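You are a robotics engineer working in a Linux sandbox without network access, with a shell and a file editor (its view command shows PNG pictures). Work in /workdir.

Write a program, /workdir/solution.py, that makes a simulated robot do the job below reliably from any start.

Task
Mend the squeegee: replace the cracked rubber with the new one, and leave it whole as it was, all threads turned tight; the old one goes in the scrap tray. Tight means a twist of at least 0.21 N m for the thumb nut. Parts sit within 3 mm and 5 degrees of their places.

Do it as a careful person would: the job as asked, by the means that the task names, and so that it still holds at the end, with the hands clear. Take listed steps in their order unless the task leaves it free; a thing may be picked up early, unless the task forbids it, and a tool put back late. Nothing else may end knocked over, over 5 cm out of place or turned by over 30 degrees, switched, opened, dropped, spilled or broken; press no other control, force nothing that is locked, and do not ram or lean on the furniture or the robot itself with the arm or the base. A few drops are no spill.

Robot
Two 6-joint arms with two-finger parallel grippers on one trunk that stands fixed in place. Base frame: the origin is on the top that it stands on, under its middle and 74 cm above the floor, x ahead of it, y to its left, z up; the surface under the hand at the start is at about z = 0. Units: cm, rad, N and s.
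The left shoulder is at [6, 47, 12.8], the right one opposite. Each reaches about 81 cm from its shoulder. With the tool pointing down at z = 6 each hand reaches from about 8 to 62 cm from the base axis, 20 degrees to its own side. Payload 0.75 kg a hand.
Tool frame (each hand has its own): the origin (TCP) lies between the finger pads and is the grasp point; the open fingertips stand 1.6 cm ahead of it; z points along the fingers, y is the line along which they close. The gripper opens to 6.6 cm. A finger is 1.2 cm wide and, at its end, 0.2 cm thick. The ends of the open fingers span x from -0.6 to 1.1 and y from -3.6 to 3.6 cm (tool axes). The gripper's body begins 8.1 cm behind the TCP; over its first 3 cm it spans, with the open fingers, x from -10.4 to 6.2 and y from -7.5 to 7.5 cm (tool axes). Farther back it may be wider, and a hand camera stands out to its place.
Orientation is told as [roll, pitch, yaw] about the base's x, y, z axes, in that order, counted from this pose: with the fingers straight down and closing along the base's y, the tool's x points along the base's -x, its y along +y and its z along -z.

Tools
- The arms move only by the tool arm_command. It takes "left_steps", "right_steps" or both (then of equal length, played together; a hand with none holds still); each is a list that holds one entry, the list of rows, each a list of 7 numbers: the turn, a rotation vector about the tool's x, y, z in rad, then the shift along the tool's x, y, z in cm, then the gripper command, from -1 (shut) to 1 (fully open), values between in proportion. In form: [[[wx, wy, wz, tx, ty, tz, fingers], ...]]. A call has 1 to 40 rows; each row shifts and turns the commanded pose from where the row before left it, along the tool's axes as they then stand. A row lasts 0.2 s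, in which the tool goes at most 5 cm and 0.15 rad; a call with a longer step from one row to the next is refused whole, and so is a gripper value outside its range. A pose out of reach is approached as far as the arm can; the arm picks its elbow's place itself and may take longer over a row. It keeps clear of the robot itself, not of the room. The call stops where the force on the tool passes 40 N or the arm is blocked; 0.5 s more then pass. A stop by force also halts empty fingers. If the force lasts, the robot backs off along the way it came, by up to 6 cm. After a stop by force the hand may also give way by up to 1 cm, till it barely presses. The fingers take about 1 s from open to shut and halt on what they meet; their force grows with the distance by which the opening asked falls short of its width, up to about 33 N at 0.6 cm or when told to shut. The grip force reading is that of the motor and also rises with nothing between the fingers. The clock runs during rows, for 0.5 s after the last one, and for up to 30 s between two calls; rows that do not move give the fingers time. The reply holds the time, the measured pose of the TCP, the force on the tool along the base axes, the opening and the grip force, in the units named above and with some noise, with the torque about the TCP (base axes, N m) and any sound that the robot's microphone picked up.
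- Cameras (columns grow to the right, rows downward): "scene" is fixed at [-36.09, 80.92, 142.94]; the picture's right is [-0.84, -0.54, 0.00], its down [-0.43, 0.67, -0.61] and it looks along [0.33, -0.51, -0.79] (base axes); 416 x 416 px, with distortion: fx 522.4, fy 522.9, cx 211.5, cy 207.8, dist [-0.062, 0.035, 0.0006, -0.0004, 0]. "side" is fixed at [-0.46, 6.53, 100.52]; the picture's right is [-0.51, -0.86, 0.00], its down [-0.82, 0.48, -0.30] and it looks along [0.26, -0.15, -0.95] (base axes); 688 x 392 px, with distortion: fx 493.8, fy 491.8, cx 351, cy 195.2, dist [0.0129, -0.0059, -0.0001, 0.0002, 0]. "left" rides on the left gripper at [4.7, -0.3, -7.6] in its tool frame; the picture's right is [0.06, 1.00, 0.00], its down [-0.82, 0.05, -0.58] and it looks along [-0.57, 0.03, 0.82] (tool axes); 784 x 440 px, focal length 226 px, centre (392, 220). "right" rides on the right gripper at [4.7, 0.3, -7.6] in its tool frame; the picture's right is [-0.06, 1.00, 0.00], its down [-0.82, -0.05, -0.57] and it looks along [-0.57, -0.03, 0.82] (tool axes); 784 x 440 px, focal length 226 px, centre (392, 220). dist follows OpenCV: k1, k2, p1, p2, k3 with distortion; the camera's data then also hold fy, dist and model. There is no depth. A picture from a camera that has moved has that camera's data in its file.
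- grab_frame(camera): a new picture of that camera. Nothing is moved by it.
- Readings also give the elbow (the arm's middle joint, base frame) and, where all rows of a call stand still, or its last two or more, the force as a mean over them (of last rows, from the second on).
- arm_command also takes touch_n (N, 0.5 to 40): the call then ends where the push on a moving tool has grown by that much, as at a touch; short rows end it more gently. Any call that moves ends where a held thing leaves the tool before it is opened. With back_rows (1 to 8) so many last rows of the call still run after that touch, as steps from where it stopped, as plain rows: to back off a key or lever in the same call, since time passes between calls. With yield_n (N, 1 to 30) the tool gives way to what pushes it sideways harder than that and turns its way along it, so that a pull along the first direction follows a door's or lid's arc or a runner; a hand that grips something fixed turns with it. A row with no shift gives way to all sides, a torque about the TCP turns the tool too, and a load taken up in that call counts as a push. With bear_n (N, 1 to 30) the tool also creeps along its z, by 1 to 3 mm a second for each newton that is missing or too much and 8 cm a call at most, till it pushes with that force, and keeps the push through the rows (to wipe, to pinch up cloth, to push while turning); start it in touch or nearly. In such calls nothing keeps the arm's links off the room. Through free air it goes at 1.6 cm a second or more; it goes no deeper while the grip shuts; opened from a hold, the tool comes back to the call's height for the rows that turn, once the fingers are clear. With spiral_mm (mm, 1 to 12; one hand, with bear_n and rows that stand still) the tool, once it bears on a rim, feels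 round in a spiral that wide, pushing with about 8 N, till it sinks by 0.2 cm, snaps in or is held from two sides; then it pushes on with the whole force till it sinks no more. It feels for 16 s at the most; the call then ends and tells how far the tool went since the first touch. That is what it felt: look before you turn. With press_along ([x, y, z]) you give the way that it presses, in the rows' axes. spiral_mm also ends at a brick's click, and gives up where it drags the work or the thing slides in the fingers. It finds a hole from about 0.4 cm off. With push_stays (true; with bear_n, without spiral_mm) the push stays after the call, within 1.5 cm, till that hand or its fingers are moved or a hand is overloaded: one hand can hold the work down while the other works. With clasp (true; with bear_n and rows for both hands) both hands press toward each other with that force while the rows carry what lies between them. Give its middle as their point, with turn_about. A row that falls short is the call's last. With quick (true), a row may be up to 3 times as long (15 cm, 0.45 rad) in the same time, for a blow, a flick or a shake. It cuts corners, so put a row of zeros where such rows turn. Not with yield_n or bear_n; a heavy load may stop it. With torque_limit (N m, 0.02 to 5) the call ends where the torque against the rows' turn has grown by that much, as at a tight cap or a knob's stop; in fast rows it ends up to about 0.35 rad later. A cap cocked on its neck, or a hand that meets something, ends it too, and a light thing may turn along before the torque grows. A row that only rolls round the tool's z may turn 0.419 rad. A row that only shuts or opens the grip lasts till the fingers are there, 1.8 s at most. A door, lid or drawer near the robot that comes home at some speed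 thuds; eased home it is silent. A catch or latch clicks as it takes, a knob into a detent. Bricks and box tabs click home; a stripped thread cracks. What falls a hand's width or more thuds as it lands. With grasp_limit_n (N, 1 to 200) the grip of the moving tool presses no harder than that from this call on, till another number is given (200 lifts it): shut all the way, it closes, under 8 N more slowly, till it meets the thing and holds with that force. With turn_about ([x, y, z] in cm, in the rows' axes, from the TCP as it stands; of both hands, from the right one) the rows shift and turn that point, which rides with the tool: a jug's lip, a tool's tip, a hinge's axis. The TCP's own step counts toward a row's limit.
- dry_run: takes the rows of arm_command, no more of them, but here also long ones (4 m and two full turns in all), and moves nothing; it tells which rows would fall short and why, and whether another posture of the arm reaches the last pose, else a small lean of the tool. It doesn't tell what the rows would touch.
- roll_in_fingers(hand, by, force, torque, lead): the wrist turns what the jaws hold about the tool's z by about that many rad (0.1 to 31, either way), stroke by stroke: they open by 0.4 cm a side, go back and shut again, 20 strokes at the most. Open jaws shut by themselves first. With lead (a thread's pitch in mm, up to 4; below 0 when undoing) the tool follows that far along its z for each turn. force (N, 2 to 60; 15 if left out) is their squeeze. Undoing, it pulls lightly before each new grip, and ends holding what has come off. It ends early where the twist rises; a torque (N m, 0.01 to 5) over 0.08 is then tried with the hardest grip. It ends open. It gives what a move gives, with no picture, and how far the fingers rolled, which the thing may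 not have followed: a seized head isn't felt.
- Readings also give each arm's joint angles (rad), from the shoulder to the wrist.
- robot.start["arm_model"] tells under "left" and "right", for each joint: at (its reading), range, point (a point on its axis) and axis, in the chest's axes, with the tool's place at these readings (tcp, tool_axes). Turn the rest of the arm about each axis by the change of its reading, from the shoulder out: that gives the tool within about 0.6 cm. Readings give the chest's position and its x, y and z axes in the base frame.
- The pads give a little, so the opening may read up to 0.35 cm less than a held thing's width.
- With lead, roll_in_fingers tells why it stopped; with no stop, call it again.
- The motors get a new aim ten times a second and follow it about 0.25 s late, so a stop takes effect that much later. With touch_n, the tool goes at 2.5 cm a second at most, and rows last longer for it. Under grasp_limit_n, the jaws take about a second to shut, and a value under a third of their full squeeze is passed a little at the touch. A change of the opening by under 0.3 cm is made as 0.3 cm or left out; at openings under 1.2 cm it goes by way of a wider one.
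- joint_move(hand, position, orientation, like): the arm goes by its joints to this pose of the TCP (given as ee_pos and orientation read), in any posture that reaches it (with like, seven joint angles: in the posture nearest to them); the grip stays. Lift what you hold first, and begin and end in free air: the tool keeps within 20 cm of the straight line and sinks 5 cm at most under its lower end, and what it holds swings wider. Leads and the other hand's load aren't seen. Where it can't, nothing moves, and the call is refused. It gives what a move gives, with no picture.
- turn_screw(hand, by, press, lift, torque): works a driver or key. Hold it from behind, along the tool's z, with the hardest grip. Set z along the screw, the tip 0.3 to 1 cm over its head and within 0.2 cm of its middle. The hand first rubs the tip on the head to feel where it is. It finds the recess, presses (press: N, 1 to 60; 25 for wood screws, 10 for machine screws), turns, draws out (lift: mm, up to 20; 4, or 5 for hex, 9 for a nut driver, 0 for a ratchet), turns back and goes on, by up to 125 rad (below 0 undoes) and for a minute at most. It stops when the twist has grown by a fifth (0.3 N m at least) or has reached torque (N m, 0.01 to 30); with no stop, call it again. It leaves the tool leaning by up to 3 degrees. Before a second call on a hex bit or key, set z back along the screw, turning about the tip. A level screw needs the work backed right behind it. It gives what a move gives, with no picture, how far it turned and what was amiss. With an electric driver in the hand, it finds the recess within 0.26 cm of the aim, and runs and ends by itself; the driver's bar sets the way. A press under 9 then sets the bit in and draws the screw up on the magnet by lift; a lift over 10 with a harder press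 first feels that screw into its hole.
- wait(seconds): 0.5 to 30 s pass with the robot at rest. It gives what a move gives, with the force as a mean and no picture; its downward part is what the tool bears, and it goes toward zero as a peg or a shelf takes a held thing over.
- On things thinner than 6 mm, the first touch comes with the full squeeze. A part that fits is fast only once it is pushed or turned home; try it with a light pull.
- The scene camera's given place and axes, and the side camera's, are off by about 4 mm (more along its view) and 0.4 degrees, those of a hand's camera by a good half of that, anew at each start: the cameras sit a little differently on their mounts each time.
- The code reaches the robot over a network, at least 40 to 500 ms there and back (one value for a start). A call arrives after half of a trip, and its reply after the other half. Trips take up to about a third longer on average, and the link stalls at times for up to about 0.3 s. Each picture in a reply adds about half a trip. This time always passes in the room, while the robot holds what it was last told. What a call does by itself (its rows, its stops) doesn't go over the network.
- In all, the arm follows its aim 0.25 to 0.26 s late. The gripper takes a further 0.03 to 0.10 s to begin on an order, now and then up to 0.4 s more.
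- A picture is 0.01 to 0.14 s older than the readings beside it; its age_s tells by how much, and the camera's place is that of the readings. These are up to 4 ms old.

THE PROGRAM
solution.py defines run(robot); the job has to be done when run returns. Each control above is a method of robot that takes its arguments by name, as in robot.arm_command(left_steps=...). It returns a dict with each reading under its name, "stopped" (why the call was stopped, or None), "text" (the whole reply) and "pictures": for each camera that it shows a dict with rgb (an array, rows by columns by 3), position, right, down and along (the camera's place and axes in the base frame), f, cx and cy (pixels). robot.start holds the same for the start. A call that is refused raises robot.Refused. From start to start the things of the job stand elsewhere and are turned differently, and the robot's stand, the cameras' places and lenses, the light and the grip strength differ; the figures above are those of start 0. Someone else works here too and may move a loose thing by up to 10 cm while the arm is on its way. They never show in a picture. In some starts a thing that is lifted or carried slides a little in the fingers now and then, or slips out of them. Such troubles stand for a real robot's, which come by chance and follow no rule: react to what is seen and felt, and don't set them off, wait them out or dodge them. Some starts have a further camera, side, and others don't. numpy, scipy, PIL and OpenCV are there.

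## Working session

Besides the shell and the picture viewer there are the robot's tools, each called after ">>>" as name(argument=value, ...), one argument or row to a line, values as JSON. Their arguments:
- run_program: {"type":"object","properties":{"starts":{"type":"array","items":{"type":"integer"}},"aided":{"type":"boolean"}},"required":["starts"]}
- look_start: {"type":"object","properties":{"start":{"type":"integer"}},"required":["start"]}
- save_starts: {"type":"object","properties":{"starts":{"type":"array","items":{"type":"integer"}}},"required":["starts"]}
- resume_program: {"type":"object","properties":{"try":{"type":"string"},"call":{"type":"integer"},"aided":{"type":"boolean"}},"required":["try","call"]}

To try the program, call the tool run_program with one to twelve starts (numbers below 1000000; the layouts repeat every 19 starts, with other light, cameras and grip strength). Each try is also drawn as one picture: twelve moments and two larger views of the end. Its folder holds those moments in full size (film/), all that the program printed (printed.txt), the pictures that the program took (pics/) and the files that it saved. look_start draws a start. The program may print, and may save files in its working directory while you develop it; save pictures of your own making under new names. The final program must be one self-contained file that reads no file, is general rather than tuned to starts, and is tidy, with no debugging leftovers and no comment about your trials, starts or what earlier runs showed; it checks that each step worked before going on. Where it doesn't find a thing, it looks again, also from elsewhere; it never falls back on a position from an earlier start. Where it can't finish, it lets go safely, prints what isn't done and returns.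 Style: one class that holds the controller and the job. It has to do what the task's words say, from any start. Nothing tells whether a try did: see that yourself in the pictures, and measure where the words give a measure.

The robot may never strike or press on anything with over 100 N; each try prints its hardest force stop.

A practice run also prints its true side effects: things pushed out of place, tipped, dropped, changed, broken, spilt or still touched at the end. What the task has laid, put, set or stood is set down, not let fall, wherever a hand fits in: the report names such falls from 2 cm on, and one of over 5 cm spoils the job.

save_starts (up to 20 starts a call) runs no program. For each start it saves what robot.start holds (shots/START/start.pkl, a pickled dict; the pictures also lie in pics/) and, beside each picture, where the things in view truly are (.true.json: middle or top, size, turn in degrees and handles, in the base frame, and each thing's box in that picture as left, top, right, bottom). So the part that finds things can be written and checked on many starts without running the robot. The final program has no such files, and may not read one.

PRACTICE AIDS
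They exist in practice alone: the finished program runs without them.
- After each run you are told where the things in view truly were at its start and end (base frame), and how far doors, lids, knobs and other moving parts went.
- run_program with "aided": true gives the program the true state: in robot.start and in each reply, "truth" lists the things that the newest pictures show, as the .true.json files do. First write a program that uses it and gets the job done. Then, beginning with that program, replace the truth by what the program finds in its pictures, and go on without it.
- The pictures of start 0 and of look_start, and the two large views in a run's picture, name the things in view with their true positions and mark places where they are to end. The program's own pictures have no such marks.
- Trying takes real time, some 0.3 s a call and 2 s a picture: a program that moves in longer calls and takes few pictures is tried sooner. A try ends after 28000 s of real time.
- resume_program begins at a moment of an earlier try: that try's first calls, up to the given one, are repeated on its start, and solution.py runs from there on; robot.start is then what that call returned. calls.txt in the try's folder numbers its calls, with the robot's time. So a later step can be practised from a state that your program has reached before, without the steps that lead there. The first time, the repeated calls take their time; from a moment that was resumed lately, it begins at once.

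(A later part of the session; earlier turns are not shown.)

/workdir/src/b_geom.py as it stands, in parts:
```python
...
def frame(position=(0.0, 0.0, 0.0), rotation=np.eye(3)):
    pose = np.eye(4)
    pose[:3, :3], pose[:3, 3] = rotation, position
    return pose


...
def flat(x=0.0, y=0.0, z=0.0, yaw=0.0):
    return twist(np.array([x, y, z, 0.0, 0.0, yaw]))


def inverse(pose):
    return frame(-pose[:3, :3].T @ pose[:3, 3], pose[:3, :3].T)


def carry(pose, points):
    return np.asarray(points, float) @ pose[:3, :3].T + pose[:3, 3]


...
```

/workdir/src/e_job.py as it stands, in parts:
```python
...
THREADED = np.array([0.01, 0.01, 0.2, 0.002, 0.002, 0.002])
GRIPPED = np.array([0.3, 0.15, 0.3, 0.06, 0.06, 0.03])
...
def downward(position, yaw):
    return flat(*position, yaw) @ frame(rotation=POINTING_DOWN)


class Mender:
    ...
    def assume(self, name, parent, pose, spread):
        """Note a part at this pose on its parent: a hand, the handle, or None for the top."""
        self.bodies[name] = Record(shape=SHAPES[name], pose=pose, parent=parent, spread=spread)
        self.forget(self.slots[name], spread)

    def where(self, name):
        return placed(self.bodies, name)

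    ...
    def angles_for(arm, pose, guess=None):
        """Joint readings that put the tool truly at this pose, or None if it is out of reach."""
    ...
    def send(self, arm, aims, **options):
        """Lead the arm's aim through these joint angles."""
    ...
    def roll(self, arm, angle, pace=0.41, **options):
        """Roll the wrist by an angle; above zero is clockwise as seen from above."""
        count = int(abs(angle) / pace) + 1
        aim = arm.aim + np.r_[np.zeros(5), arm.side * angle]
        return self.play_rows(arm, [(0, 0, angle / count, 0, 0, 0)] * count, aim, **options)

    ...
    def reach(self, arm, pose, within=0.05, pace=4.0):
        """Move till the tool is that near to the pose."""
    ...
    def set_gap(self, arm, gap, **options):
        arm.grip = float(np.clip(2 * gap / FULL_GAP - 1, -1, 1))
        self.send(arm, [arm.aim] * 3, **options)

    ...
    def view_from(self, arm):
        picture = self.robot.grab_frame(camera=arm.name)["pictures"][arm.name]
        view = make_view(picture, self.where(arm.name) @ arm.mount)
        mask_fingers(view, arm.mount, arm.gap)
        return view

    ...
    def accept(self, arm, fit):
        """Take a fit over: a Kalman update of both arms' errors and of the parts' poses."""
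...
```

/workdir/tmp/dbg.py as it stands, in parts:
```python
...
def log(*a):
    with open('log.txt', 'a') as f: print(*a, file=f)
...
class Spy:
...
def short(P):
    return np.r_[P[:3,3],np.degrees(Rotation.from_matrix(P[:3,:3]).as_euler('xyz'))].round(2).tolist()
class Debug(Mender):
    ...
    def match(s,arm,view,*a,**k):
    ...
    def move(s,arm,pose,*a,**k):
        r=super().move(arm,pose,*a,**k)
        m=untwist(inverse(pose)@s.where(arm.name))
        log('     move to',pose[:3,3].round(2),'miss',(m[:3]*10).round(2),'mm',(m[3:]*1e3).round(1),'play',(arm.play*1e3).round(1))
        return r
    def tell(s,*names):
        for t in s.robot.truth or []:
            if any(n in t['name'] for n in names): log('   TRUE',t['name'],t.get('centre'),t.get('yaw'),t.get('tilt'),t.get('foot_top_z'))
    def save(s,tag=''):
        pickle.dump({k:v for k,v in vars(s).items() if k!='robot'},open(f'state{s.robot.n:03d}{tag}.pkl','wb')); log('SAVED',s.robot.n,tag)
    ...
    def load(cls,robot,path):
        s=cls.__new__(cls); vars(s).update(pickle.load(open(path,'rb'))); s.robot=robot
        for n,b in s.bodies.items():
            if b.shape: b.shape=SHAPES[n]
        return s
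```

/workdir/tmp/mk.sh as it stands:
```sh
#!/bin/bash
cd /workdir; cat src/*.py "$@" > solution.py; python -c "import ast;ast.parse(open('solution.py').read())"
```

```bash
cd /workdir/runs/; grep -v -e 'old handle' -e 'strip handle' -e 'nut0 handle' -e grab 007_start0/log.txt | cut -c1-200 | tail -n +14 | head -150
```

```text
        handle None [26.48, -7.35, 0.0, -0.0, -0.0, -109.99]
        nut1 handle [5.0, 0.0, 2.6, -0.0, -0.01, 0.0]
   TRUE clamp strip [25.7, -6.5, 2.2] -112.0 0 [1.8, 2.6]
   TRUE thumb nut [27.5, -1.8, 3.3] -112.0 0 [2.6, 4.1]
   TRUE thumb nut [23.8, -11.1, 3.3] -112.0 0 [2.6, 4.1]
#6 t=12.1 arm_command right 3 {} pos [26.36, -7.24, 9.78] q6 0.976 F [0.4, 1.4, -1.6] T [-0.05, 0.0, 0.05] gap 3.99 0.0   []
#7 t=16.6 arm_command right 18 {} pos [24.5, -12.11, 7.24] q6 2.847 F [-3.3, -4.7, -2.3] T [0.2, -0.04, 0.0] gap 3.99 0.1   []
     move to [ 24.78 -12.05   7.1 ] miss [-0.56 -0.77 -2.27] mm [0.3 5.7 1.1] play [ 2.9 12.6 14.3  2.5  5.7  4.1]
#8 t=18.5 arm_command right 5 {} pos [24.76, -11.84, 7.46] q6 2.845 F [2.6, 3.4, 2.2] T [-0.13, 0.13, 0.01] gap 3.99 0.1   []
     move to [ 24.78 -12.05   7.1 ] miss [ 2.58  1.27 -4.54] mm [-1.6 11.1  1.5] play [ 2.6 14.2  9.9  2.8  4.1  3.5]
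#9 t=20.3 arm_command right 5 {} pos [24.48, -12.21, 6.95] q6 2.848 F [-3.5, -6.2, -2.9] T [0.24, -0.06, 0.0] gap 3.99 0.1   []
     move to [ 24.78 -12.05   7.1 ] miss [-1.56 -0.78  0.71] mm [ 0.3 -2.9  0.4] play [ 2.2 14.8  8.1  2.7  3.8  2.7]
#10 t=22.2 arm_command right 5 {} pos [24.65, -11.94, 7.06] q6 2.845 F [2.9, 6.9, 1.1] T [-0.21, 0.08, -0.01] gap 3.99 0.0   []
     move to [ 24.78 -12.05   7.1 ] miss [ 1.41  0.37 -0.47] mm [-0.4  3.8 -0.8] play [ 2.1 14.5  7.1  2.5  4.2  2.4]
   fit003 {'handle': '57/57', 'old': '16/32', 'strip': '63/63', 'nut1': '71/73'} toolstep [ 0.041  0.08   0.    -0.004 -0.003  0.024]
        handle None [26.48, -7.37, 0.0, -0.0, -0.0, -111.44]
        nut1 handle [5.0, 0.0, 2.61, 0.0, 0.01, 0.0]
   TRUE clamp strip [25.7, -6.5, 2.2] -112.0 0 [1.8, 2.6]
   TRUE thumb nut [27.5, -1.8, 3.3] -112.0 0 [2.6, 4.1]
   TRUE thumb nut [23.8, -11.1, 3.3] -112.0 0 [2.6, 4.1]
#12 t=24.6 arm_command right 5 {} pos [24.28, -12.09, 4.57] q6 2.822 F [-1.5, -2.3, -1.8] T [0.24, -0.02, -0.04] gap 3.99 0.0   []
     move to [ 24.65 -12.02   4.51] miss [-0.15 -0.79 -1.51] mm [ 0.4  4.3 -1.5] play [ 1.9 15.2  6.7  2.2  4.   2.2]
   fit004 {'handle': '48/50', 'old': '12/26', 'strip': '57/58', 'nut1': '67/71'} toolstep [-0.066  0.037 -0.013 -0.002 -0.003  0.003]
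        handle None [26.48, -7.45, 0.0, -0.01, -0.0, -111.48]
        nut1 handle [5.0, 0.0, 2.6, 0.0, 0.02, 0.0]
   TRUE clamp strip [25.7, -6.5, 2.2] -112.0 0 [1.8, 2.6]
   TRUE thumb nut [27.5, -1.8, 3.3] -112.0 0 [2.6, 4.1]
   TRUE thumb nut [23.8, -11.1, 3.3] -112.0 0 [2.6, 4.1]
#14 t=27.1 arm_command right 5 {} pos [24.34, -12.02, 4.59] q6 2.822 F [-1.6, -2.1, -0.9] T [0.22, -0.07, -0.03] gap 3.99 0.1   []
     move to [ 24.65 -12.1    4.5 ] miss [ 0.7  -0.2  -1.96] mm [-0.2  5.8  1.8] play [ 2.  16.4  6.6  2.5  3.8  2.5]
#15 t=28.9 arm_command right 5 {} pos [24.31, -12.16, 4.46] q6 2.822 F [0.0, -0.6, 0.4] T [-0.14, 0.11, 0.0] gap 3.99 0.1   []
     move to [ 24.65 -12.1    4.5 ] miss [-0.73 -0.23 -0.59] mm [ 0.1 -1.2  0.8] play [ 2.  16.9  6.6  2.5  2.8  2.7]
#16 t=30.7 arm_command right 5 {} pos [24.32, -12.07, 4.24] q6 2.82 F [-0.2, -1.1, -2.2] T [0.23, -0.04, -0.04] gap 3.99 0.0   []
     move to [ 24.65 -12.1    4.5 ] miss [ 0.19 -0.3   1.61] mm [ 1.9 -1.5 -0.1] play [ 2.  16.1  6.6  2.2  2.3  2.6]
#17 t=32.6 arm_command right 5 {} pos [24.4, -12.13, 4.25] q6 2.819 F [3.2, 6.1, 0.1] T [-0.18, 0.16, -0.02] gap 3.99 0.0   []
     move to [ 24.65 -12.1    4.5 ] miss [-0.24  0.59  1.51] mm [-2.3 -1.6 -3.2] play [ 2.  17.4  6.6  1.8  3.1  3.3]
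#18 t=34.5 arm_command right 5 {} pos [24.35, -12.13, 4.31] q6 2.822 F [-0.6, 1.3, -1.9] T [0.18, -0.05, -0.01] gap 3.99 0.1   []
     move to [ 24.65 -12.1    4.5 ] miss [-0.35  0.11  0.9 ] mm [-0.4 -0.1  1.2] play [ 2.  17.5  7.   1.9  3.6  3. ]
#19 t=36.3 arm_command right 3 {'grasp_limit_n': 200} pos [24.3, -12.2, 4.3] q6 2.822 F [-1.1, -3.8, 0.8] T [0.22, -0.07, 0.0] gap 2.66 33.3   []
#20 t=40.1 arm_command right 14 {} pos [24.29, -12.11, 4.37] q6 -2.861 F [-0.8, 0.3, -0.1] T [-0.26, 0.14, -0.03] gap 2.52 32.3   []
#21 t=41.7 arm_command right 3 {} pos [24.3, -12.1, 4.38] q6 -2.88 F [-2.5, -3.7, -1.6] T [0.17, -0.05, -0.08] gap 3.81 0.0   []
#22 t=45.5 arm_command right 14 {} pos [24.41, -12.08, 4.39] q6 2.817 F [-0.3, -1.7, -2.2] T [0.25, -0.05, -0.04] gap 3.81 0.1   []
   fit005 {'handle': '49/50', 'old': '12/26', 'strip': '56/57', 'nut1': '67/69'} toolstep [-0.005  0.016  0.002 -0.001 -0.002  0.002]
        handle None [26.4, -7.49, 0.0, -0.01, -0.0, -110.99]
        nut1 handle [5.0, 0.0, 2.7, 0.0, 0.04, 0.0]
   TRUE clamp strip [25.6, -6.5, 2.2] -111.0 0 [1.8, 2.6]
   TRUE thumb nut [27.4, -1.9, 3.3] -111.0 0 [2.6, 4.1]
   TRUE thumb nut [23.8, -11.2, 3.5] -155.0 0 [2.7, 4.2]
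SAVED 23 
#24 t=48.0 arm_command right 5 {} pos [24.31, -12.3, 4.37] q6 2.82 F [1.8, 4.5, -0.6] T [-0.25, 0.09, 0.03] gap 3.81 0.0   []
     move to [ 24.61 -12.16   4.6 ] miss [-1.45  0.45  1.42] mm [-0.3 -1.5  1.8] play [ 2.3 17.4  4.4  2.   4.1  3. ]
#25 t=49.8 arm_command right 5 {} pos [24.26, -12.13, 4.6] q6 2.82 F [-3.0, -6.2, -1.8] T [0.23, -0.07, -0.02] gap 3.81 0.1   []
     move to [ 24.61 -12.16   4.6 ] miss [ 0.11 -0.4  -0.88] mm [ 0.4 -1.3 -0.6] play [ 2.2 17.7  4.   2.   3.6  3.1]
#26 t=52.1 arm_command right 3 {'grasp_limit_n': 12} pos [24.32, -12.05, 4.61] q6 2.822 F [-1.3, -3.5, -0.5] T [0.22, -0.06, 0.02] gap 2.69 10.3   []
#27 t=55.7 arm_command right 14 {} pos [24.45, -11.98, 4.65] q6 -2.864 F [1.3, 0.4, 0.9] T [0.18, 0.05, -0.04] gap 2.55 9.5   []
#28 t=57.5 arm_command right 3 {} pos [24.37, -11.98, 4.65] q6 -2.873 F [2.6, 3.6, -0.2] T [0.07, 0.04, -0.08] gap 3.85 0.1   []
#29 t=61.1 arm_command right 14 {} pos [24.34, -12.03, 4.67] q6 2.806 F [0.2, 3.9, 0.5] T [-0.22, 0.06, 0.05] gap 3.85 0.1   []
   fit006 {'handle': '52/54', 'old': '13/28', 'strip': '57/60', 'nut1': '62/71'} toolstep [ 0.055 -0.037  0.014 -0.001 -0.001 -0.   ]
        handle None [26.2, -7.57, 0.0, -0.01, -0.0, -110.24]
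        nut1 handle [5.0, 0.01, 2.81, -0.0, 0.06, 0.0]
   TRUE clamp strip [25.4, -6.6, 2.2] -111.0 0 [1.8, 2.6]
   TRUE thumb nut [27.2, -1.9, 3.3] -111.0 0 [2.6, 4.1]
   TRUE thumb nut [23.7, -11.3, 3.6] 157.0 0 [2.8, 4.3]
SAVED 30 
#31 t=63.6 arm_command right 5 {} pos [24.32, -12.2, 4.61] q6 2.82 F [-0.6, -2.2, -1.6] T [0.19, -0.06, -0.01] gap 3.85 0.2   []
     move to [ 24.48 -12.26   4.71] miss [1.25 0.96 0.2 ] mm [-0.7 -0.7 -0.2] play [ 2.  18.8  5.2  2.1  3.6  3.1]
#32 t=65.4 arm_command right 5 {} pos [24.24, -12.25, 4.71] q6 2.822 F [-0.9, -1.4, -2.4] T [0.19, -0.06, -0.01] gap 3.85 0.1   []
     move to [ 24.48 -12.26   4.71] miss [ 0.6   0.26 -0.8 ] mm [-0.5  0.1  1. ] play [ 2.  18.9  5.9  2.1  4.4  2.8]
#33 t=67.7 arm_command right 3 {'grasp_limit_n': 12} pos [24.27, -12.26, 4.72] q6 2.819 F [1.8, 5.2, 2.4] T [-0.15, 0.27, 0.0] gap 2.69 10.3   []
#34 t=71.3 arm_command right 14 {} pos [24.2, -12.29, 4.79] q6 -2.869 F [0.1, 0.6, 4.2] T [0.0, -0.06, -0.01] gap 2.55 9.7   []
#35 t=73.1 arm_command right 3 {} pos [24.28, -12.16, 4.78] q6 -2.878 F [-0.3, -1.5, -0.8] T [0.26, -0.08, -0.08] gap 3.85 0.0   []
#36 t=76.7 arm_command right 14 {} pos [24.27, -12.2, 4.78] q6 2.803 F [-0.1, 1.4, -1.2] T [0.15, -0.17, 0.04] gap 3.85 0.1   []
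   fit007 {'handle': '32/32', 'old': '13/27', 'strip': '56/58', 'nut1': '71/71'} toolstep [-0.023 -0.013 -0.005  0.001 -0.003  0.001]
        handle None [26.19, -7.61, 0.0, -0.01, -0.0, -109.83]
        nut1 handle [5.01, 0.0, 2.93, -0.0, 0.08, 0.0]
   TRUE clamp strip [25.5, -6.7, 2.2] -111.0 0 [1.8, 2.6]
   TRUE thumb nut [27.2, -2.0, 3.3] -111.0 0 [2.6, 4.1]
   TRUE thumb nut [23.7, -11.3, 3.7] 112.0 0 [2.9, 4.4]
SAVED 37 
#38 t=79.1 arm_command right 5 {} pos [24.38, -12.35, 4.8] q6 2.817 F [1.8, 1.5, -1.4] T [0.12, -0.06, -0.02] gap 3.85 0.1   []
     move to [ 24.5  -12.32   4.83] miss [-0.07  1.26 -0.62] mm [-2.4  2.7 -2.1] play [ 1.8 18.5  5.8  1.8  4.   3.2]
#39 t=81.0 arm_command right 5 {} pos [24.22, -12.32, 4.59] q6 2.819 F [3.4, 6.3, 0.1] T [-0.22, 0.1, 0.01] gap 3.85 0.1   []
     move to [ 24.5  -12.32   4.83] miss [-0.07 -0.36  1.55] mm [ 3.1 -3.5 -0.2] play [ 1.8 16.9  5.5  1.6  3.8  3.5]
#40 t=82.9 arm_command right 5 {} pos [24.29, -12.33, 4.62] q6 2.822 F [1.7, 4.0, -0.5] T [-0.23, 0.02, 0.01] gap 3.85 0.1   []
     move to [ 24.5  -12.32   4.83] miss [-0.04  0.35  1.23] mm [ 2.1 -1.8  3.9] play [ 1.8 17.8  5.6  1.8  3.8  3.3]
#41 t=85.1 arm_command right 3 {'grasp_limit_n': 12} pos [24.31, -12.34, 4.63] q6 2.82 F [2.6, 5.8, 0.0] T [-0.25, 0.08, 0.04] gap 2.69 9.8   []
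#42 t=88.9 arm_command right 14 {} pos [24.24, -12.4, 4.73] q6 -2.864 F [2.4, 3.7, 4.0] T [-0.18, 0.17, -0.06] gap 2.55 9.1   []
#43 t=90.6 arm_command right 3 {} pos [24.3, -12.34, 4.72] q6 -2.883 F [1.5, 2.8, 0.1] T [-0.23, 0.02, -0.02] gap 3.85 0.0   []
#44 t=94.2 arm_command right 14 {} pos [24.28, -12.38, 4.75] q6 2.808 F [-0.3, 0.0, -1.5] T [0.09, -0.03, 0.02] gap 3.85 0.1   []
   fit008 {'handle': '32/32', 'old': '13/27', 'strip': '57/57', 'nut1': '70/71'} toolstep [-0.012 -0.015 -0.021 -0.    -0.     0.001]
        handle None [26.21, -7.65, 0.0, -0.01, 0.0, -109.05]
        nut1 handle [5.01, 0.01, 3.04, -0.0, 0.09, 0.0]
   TRUE clamp strip [25.5, -6.7, 2.2] -110.0 0 [1.8, 2.6]
   TRUE thumb nut [27.2, -1.9, 3.3] -110.0 0 [2.6, 4.1]
   TRUE thumb nut [23.8, -11.4, 3.8] 67.0 0 [3.0, 4.5]
SAVED 45 
#46 t=96.7 arm_command right 5 {} pos [24.45, -12.34, 4.96] q6 2.812 F [3.0, 5.3, -0.2] T [-0.19, 0.11, -0.05] gap 3.85 0.2   []
     move to [ 24.58 -12.39   4.94] miss [ 0.49  0.86 -1.32] mm [ 1.7  3.  -0.4] play [ 1.5 17.4  5.   1.5  3.5  3.7]
#47 t=98.5 arm_command right 5 {} pos [24.35, -12.42, 4.83] q6 2.819 F [0.1, -0.8, -1.9] T [0.21, -0.09, 0.02] gap 3.85 0.0   []
     move to [ 24.58 -12.39   4.94] miss [-0.47 -0.01  0.03] mm [-1.3 -2.3  0.4] play [ 1.4 17.5  4.9  1.2  3.7  3.4]
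#48 t=101.0 arm_command right 3 {'grasp_limit_n': 12} pos [24.32, -12.41, 4.84] q6 2.815 F [3.0, 5.5, 0.8] T [-0.26, 0.13, 0.0] gap 2.69 10.1   []
#49 t=104.7 arm_command right 14 {} pos [24.25, -12.44, 4.93] q6 -2.875 F [1.8, 2.9, 4.9] T [-0.22, 0.16, -0.1] gap 2.55 10.1   []
#50 t=106.3 arm_command right 3 {} pos [24.39, -12.43, 4.91] q6 -2.878 F [0.5, 1.9, 0.3] T [-0.12, 0.11, 0.0] gap 3.85 0.1   []
#51 t=110.0 arm_command right 14 {} pos [24.37, -12.41, 4.93] q6 2.805 F [1.2, 2.7, -1.2] T [-0.17, 0.06, 0.02] gap 3.85 0.1   []
   fit009 {'handle': '32/32', 'old': '13/27', 'strip': '56/57', 'nut1': '67/71'} toolstep [ 0.    -0.011  0.001 -0.    -0.002  0.   ]
        handle None [26.18, -7.75, 0.0, -0.01, 0.0, -108.97]
        nut1 handle [5.01, 0.01, 3.14, -0.01, 0.11, -0.0]
   TRUE clamp strip [25.4, -6.8, 2.2] -109.0 0 [1.8, 2.6]
   TRUE thumb nut [27.1, -2.0, 3.3] -109.0 0 [2.6, 4.1]
   TRUE thumb nut [23.8, -11.5, 3.9] 22.0 0 [3.1, 4.6]
SAVED 52 
#53 t=112.5 arm_command right 5 {} pos [24.37, -12.44, 5.11] q6 2.819 F [1.0, 2.1, -1.5] T [0.11, -0.1, -0.02] gap 3.85 0.1   []
     move to [ 24.56 -12.49   5.04] miss [ 0.37  0.24 -1.66] mm [-1.9  4.9  2.4] play [ 1.4 16.4  4.9  1.3  3.6  3.2]
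#54 t=114.3 arm_command right 5 {} pos [24.35, -12.43, 4.88] q6 2.813 F [1.4, 3.6, 0.3] T [-0.21, 0.08, 0.03] gap 3.85 0.1   []
     move to [ 24.56 -12.49   5.04] miss [0.44 0.03 0.67] mm [ 0.7  1.8 -2.4] play [ 1.4 16.   5.   1.2  4.1  2. ]
#55 t=116.6 arm_command right 3 {'grasp_limit_n': 12} pos [24.31, -12.51, 4.88] q6 2.817 F [2.2, 2.8, -0.5] T [-0.15, 0.22, 0.03] gap 2.69 10.0   []
#56 t=120.2 arm_command right 14 {} pos [24.17, -12.53, 4.96] q6 -2.868 F [0.8, 1.8, 3.6] T [0.13, 0.0, -0.08] gap 2.55 10.1   []
#57 t=121.9 arm_command right 3 {} pos [24.27, -12.48, 4.95] q6 -2.883 F [3.1, 4.6, 0.3] T [-0.23, 0.08, -0.02] gap 3.85 0.0   []
#58 t=125.5 arm_command right 14 {} pos [24.27, -12.52, 4.97] q6 2.798 F [-1.0, 1.2, -0.5] T [-0.14, 0.0, 0.03] gap 3.85 0.0   []
   fit010 {'handle': '32/32', 'old': '14/28', 'strip': '56/56', 'nut1': '67/71'} toolstep [ 0.016  0.004 -0.009 -0.     0.     0.001]
        handle None [26.12, -7.75, 0.0, -0.01, 0.0, -108.68]
        nut1 handle [5.01, 0.01, 3.25, -0.0, 0.12, -0.0]
   TRUE clamp strip [25.4, -6.8, 2.2] -109.0 0 [1.8, 2.6]
   TRUE thumb nut [27.1, -2.1, 3.3] -109.0 0 [2.6, 4.1]
   TRUE thumb nut [23.8, -11.5, 4.0] -23.0 0 [3.2, 4.7]
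SAVED 59 
#60 t=127.9 arm_command right 5 {} pos [24.26, -12.58, 5.11] q6 2.813 F [-1.4, -0.5, -0.9] T [-0.21, 0.0, 0.04] gap 3.85 0.0   []
     move to [ 24.53 -12.5    5.15] miss [-1.03 -0.22 -0.53] mm [ 1.5 -5.5 -4.4] play [ 1.4 15.8  4.8  1.2  3.2  2.5]
#61 t=129.9 arm_command right 5 {} pos [24.28, -12.55, 5.05] q6 2.822 F [0.2, -0.7, -1.5] T [0.25, -0.05, -0.02] gap 3.85 0.1   []
     move to [ 24.53 -12.5    5.15] miss [-0.69 -0.08  0.03] mm [ 0.2 -1.3  4.6] play [ 1.4 16.2  4.4  1.2  3.2  1.6]
#62 t=132.1 arm_command right 3 {'grasp_limit_n': 12} pos [24.3, -12.51, 5.05] q6 2.822 F [2.2, 1.6, 0.0] T [0.15, -0.06, -0.03] gap 2.69 9.9   []
#63 t=135.7 arm_command right 14 {} pos [24.21, -12.57, 5.13] q6 -2.869 F [0.0, -0.3, 2.4] T [-0.01, 0.04, -0.03] gap 2.55 9.6   []
#64 t=137.4 arm_command right 3 {} pos [24.29, -12.54, 5.11] q6 -2.873 F [0.4, -0.2, 0.4] T [-0.16, 0.15, -0.05] gap 3.85 0.1   []
#65 t=141.0 arm_command right 14 {} pos [24.27, -12.5, 5.14] q6 2.808 F [0.2, -0.4, -2.5] T [0.1, -0.07, 0.03] gap 3.85 0.0   []
   fit011 {'handle': '32/32', 'old': '13/28', 'strip': '56/56', 'nut1': '69/71'} toolstep [ 0.012  0.001  0.017 -0.001  0.     0.   ]
        handle None [26.08, -7.83, 0.0, -0.01, 0.0, -108.6]
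        nut1 handle [5.01, 0.01, 3.32, -0.01, 0.12, -0.0]
   TRUE clamp strip [25.4, -6.9, 2.2] -109.0 0 [1.8, 2.6]
   TRUE thumb nut [27.0, -2.1, 3.3] -109.0 0 [2.6, 4.1]
   TRUE thumb nut [23.7, -11.6, 4.1] -68.0 0 [3.3, 4.8]
SAVED 66 
#67 t=143.5 arm_command right 5 {} pos [24.35, -12.44, 5.17] q6 2.817 F [2.5, 7.5, 0.0] T [-0.22, 0.07, 0.06] gap 3.85 0.2   []
     move to [ 24.49 -12.58   5.22] miss [ 1.48  0.48 -0.31] mm [-4.7  4.4 -2.9] play [ 1.6 16.4  4.7  1.5  4.   1.5]
#68 t=145.4 arm_command right 5 {} pos [24.21, -12.57, 5.13] q6 2.813 F [0.1, -0.3, -1.9] T [0.15, -0.16, -0.04] gap 3.85 0.0   []
     move to [ 24.49 -12.58   5.22] miss [-0.07 -0.62  0.17] mm [ 1.6 -2.2 -4. ] play [ 1.7 16.6  4.9  1.4  3.7  1.5]
#69 t=147.9 arm_command right 3 {'grasp_limit_n': 12} pos [24.24, -12.56, 5.15] q6 2.82 F [2.4, 6.3, 0.2] T [-0.2, 0.04, 0.01] gap 2.69 9.6   []
#70 t=151.5 arm_command right 14 {} pos [24.19, -12.59, 5.17] q6 -2.871 F [-0.3, 1.8, -0.1] T [0.12, -0.03, 0.03] gap 2.69 9.7   []
#71 t=153.2 arm_command right 3 {} pos [24.27, -12.64, 5.18] q6 -2.882 F [0.7, 1.8, -0.1] T [-0.11, 0.11, -0.05] gap 3.81 0.1   []
#72 t=156.9 arm_command right 14 {} pos [24.2, -12.63, 5.19] q6 2.806 F [1.0, 3.3, 0.1] T [-0.18, 0.02, 0.04] gap 3.81 0.0   []
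   fit012 {'handle': '30/30', 'old': '14/28', 'strip': '55/55', 'nut1': '67/71'} toolstep [ 0.02   0.015 -0.002 -0.002  0.001  0.   ]
```

```bash
cd /workdir/runs/; grep -e 'nut1 handle' -e 'SAVED' -e 'right 14' 007_start0/log.txt | grep -v 'q6 2.[78]' | cut -c1-150 | tail -n 26; grep 'TRUE thumb' 007_start0/log.txt | tail -18 | grep -v '3.3\] '
```

```text
        nut1 handle [5.01, 0.01, 3.32, -0.01, 0.12, -0.0]
SAVED 66 
#70 t=151.5 arm_command right 14 {} pos [24.19, -12.59, 5.17] q6 -2.871 F [-0.3, 1.8, -0.1] T [0.12, -0.03, 0.03] gap 2.69 9.7   []
        nut1 handle [5.01, 0.01, 3.33, -0.01, 0.13, -0.0]
SAVED 73 
#76 t=165.5 arm_command right 14 {} pos [24.13, -12.68, 5.13] q6 -2.875 F [0.7, 1.3, 1.1] T [-0.01, 0.02, 0.03] gap 2.73 9.8   []
        nut1 handle [5.01, 0.01, 3.31, -0.01, 0.13, -0.0]
SAVED 79 
#82 t=179.4 arm_command right 14 {} pos [24.12, -12.71, 5.14] q6 -2.878 F [0.5, 1.9, 0.1] T [-0.02, 0.07, -0.05] gap 2.66 9.8   []
        nut1 handle [5.01, 0.01, 3.33, -0.02, 0.14, -0.01]
SAVED 85 
#88 t=193.3 arm_command right 14 {} pos [24.1, -12.79, 5.18] q6 -2.871 F [-1.7, -1.6, 1.0] T [0.2, -0.1, -0.04] gap 2.55 9.6   []
        nut1 handle [5.0, 0.01, 3.32, -0.02, 0.14, -0.01]
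SAVED 91 
#96 t=211.0 arm_command right 14 {} pos [24.1, -12.77, 5.22] q6 -2.873 F [-0.4, -1.5, 0.0] T [0.09, -0.01, -0.04] gap 2.69 9.9   []
        nut1 handle [5.0, 0.01, 3.34, -0.02, 0.15, -0.01]
SAVED 99 
#103 t=227.1 arm_command right 14 {} pos [24.09, -12.8, 5.1] q6 -2.875 F [1.5, 3.4, 1.2] T [0.08, -0.06, 0.02] gap 2.73 9.5   []
        nut1 handle [5.0, 0.01, 3.34, -0.02, 0.15, -0.01]
SAVED 106 
#110 t=243.1 arm_command right 14 {} pos [24.04, -12.86, 5.18] q6 -2.873 F [2.6, 4.9, -0.2] T [-0.16, 0.03, 0.05] gap 2.69 9.5   []
        nut1 handle [5.0, 0.01, 3.33, -0.01, 0.16, -0.01]
SAVED 113 
#116 t=257.1 arm_command right 14 {} pos [24.03, -12.9, 5.12] q6 -2.871 F [-0.3, 1.7, -0.5] T [-0.06, -0.02, 0.04] gap 2.55 9.3   []
        nut1 handle [5.0, 0.01, 3.33, -0.02, 0.17, -0.01]
SAVED 119 
   TRUE thumb nut [23.7, -11.6, 4.1] -68.0 0 [3.3, 4.8]
   TRUE thumb nut [23.7, -11.6, 4.1] -101.0 0 [3.3, 4.8]
   TRUE thumb nut [23.7, -11.6, 4.1] -134.0 0 [3.3, 4.8]
   TRUE thumb nut [23.6, -11.7, 4.1] -167.0 0 [3.3, 4.8]
   TRUE thumb nut [23.6, -11.8, 4.1] 157.0 0 [3.3, 4.8]
   TRUE thumb nut [23.6, -11.9, 4.1] 124.0 0 [3.3, 4.8]
   TRUE thumb nut [23.6, -11.9, 4.1] 91.0 0 [3.3, 4.8]
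   TRUE thumb nut [23.5, -11.9, 4.1] 57.0 0 [3.3, 4.8]
   TRUE thumb nut [23.5, -11.9, 4.1] 24.0 0 [3.3, 4.8]
```

View /workdir/runs/007_start0/fit019.jpg

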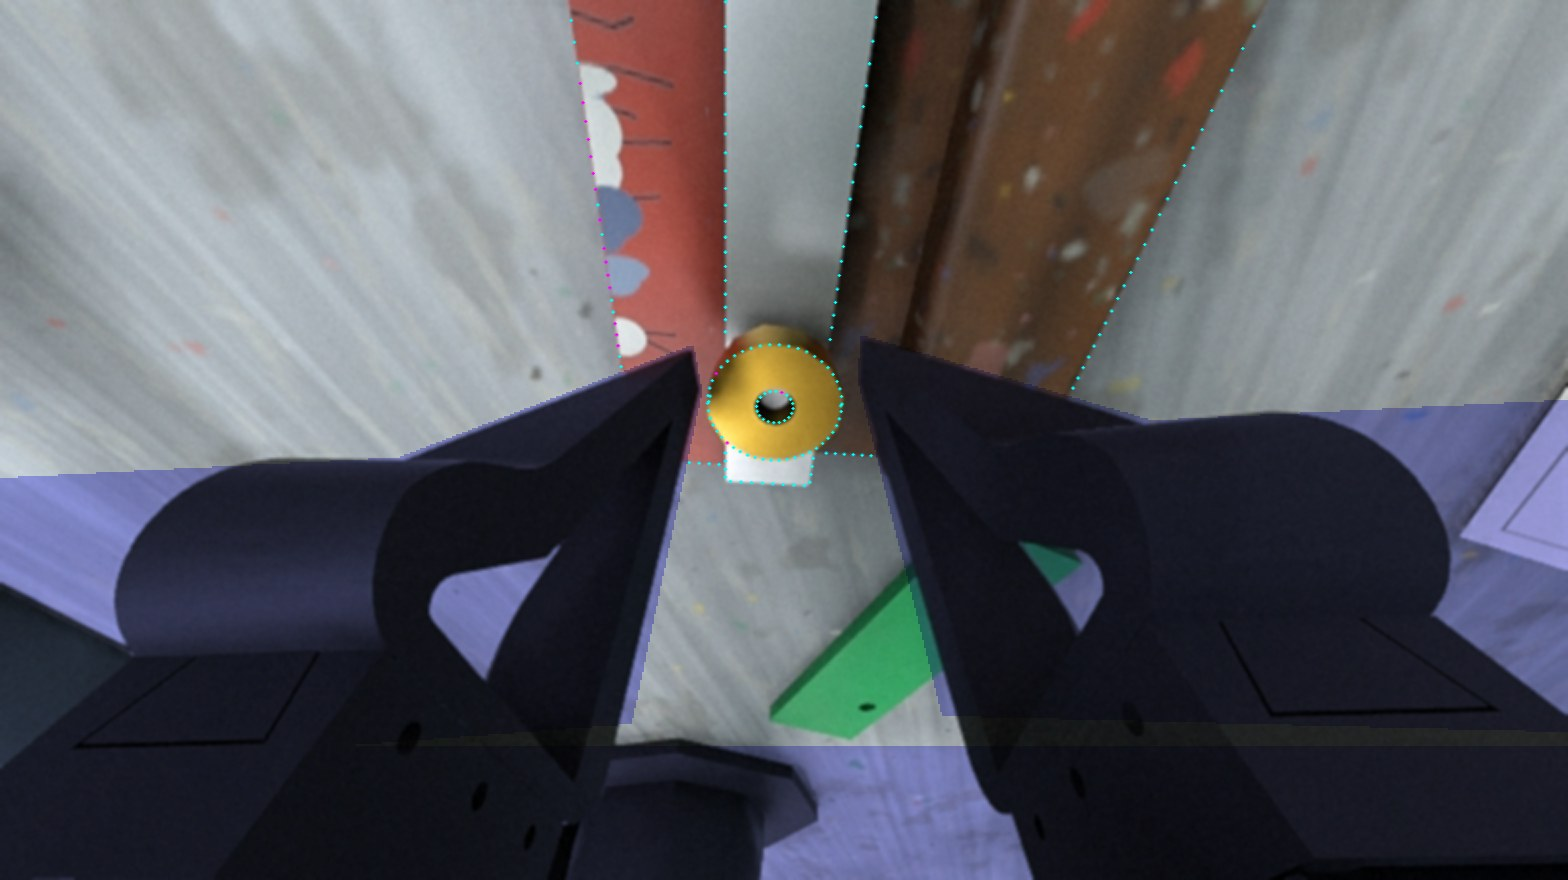

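```bash
cd /workdir; cat > tmp/x4.py <<'EOF'

class Exp(Debug):
    def look(s,arm,*a):
        v=s.view_from(arm); f=s.match(arm,v,*a); s.accept(arm,f); s.tell('nut'); return f
    def yaw_for_roll(s,arm,p,roll):
        return np.arctan2(*(p-arm.chain.points[0])[1::-1])-roll
    def press(s,arm,depth):
        goal=s.angles_for(arm,frame((0,0,-depth))@s.where(arm.name),arm.angles)
        d=goal-arm.angles
        s.send(arm,[goal+np.sign(d)*arm.play*(abs(d)>.1*abs(d).max())]*3)
def run(robot):
    s=Exp.load(Spy(robot),'/workdir/runs/007_start0/state119.pkl'); s.robot.n=119
    R=s.arms['right']
    y0=s.yaw_for_roll(R,s.where('nut1')[:3,3],-2.85)
    s.reach(R,downward(s.where('nut1')[:3,3]+(0,0,1.7),y0),0.1); s.look(R)
    s.set_gap(R,0,grasp_limit_n=15)
    s.assume('nut1','right',inverse(s.where('right'))@s.where('nut1'),GRIPPED)
    s.move(R,frame((0,0,2.5))@s.where('right'),1.0); s.look(R)
    for z in (4.9,4.5,4.5):
        t=carry(s.where('handle'),(5,0,z)); off=s.where('nut1')[:3,3]-s.where('right')[:3,3]
        s.reach(R,downward(t-off,y0),0.06); s.look(R); log('NUT in handle',short(inverse(s.where('handle'))@s.where('nut1')))
    s.save()
    t=carry(s.where('handle'),(5,0,3.3)); off=s.where('nut1')[:3,3]-s.where('right')[:3,3]
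    s.move(R,downward(t-off,y0),0.3); s.look(R); log('NUT in handle',short(inverse(s.where('handle'))@s.where('nut1')))
    s.save()
    for i in range(8):
        if i: 
            s.reach(R,downward(s.where('nut1')[:3,3]+(0,0,1.95),y0),0.15)
            s.set_gap(R,0,grasp_limit_n=12)
        s.press(R,0.4)
        st=s.roll(R,5.7,torque_limit=0.1)
        s.send(R,[R.angles]*2)
        s.set_gap(R,3.8)
        if i==0:
            P=inverse(s.where('handle'))@s.where('nut1'); s.assume('nut1','handle',flat(5,0,P[2,3]),THREADED)
        s.roll(R,-2.85-R.angles[5])
        s.look(R); s.save()
        if st: break
EOF
tmp/mk.sh tmp/dbg.py tmp/x4.py
```

```text
(no output)
```

>>> resume_program(
  try="007_start0",
  call=119,
  aided=true,
)

```text
start 0: the program ran to its end; ended at 418 s after 74 calls; force stops 0; side effects: sq strip is still touched; picture: runs/008_start0/film.png
truly, at the start (base frame, cm): squeegee handle middle [28.7, -7.6, 2.2], turned -112.0 degrees; new rubber middle [24.9, -29.3, 0.5], turned -131.0 degrees; clamp strip middle [25.7, -6.5, 2.2], turned -112.0 degrees; thumb nut middle [27.5, -1.8, 3.3], turned -112.0 degrees; thumb nut middle [23.8, -11.1, 3.3], turned -112.0 degrees; cracked rubber middle [24.4, -5.9, 1.4], turned -112.0 degrees; scrap top [32.6, 21.9, 0.4], turned -79.0 degrees; scrap tray middle [32.6, 21.9, 1.3], turned -79.0 degrees; squeegee leaflet middle [54.8, -5.0, 13.3], turned -85.0 degrees
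truly, at the end (base frame, cm): squeegee handle middle [27.9, -8.7, 2.2], turned -109.0 degrees; new rubber middle [24.9, -29.3, 0.5], turned -131.0 degrees; clamp strip middle [24.8, -7.7, 2.2], turned -109.0 degrees; thumb nut middle [26.5, -2.9, 3.3], turned -109.0 degrees; thumb nut middle [23.2, -12.4, 3.5], turned -30.0 degrees; cracked rubber middle [23.5, -7.2, 1.4], turned -109.0 degrees; scrap top [32.6, 21.9, 0.4], turned -79.0 degrees; squeegee leaflet middle [54.8, -5.0, 13.3], turned -85.0 degrees; scrap tray middle [32.6, 21.9, 1.3], turned -79.0 degrees
```

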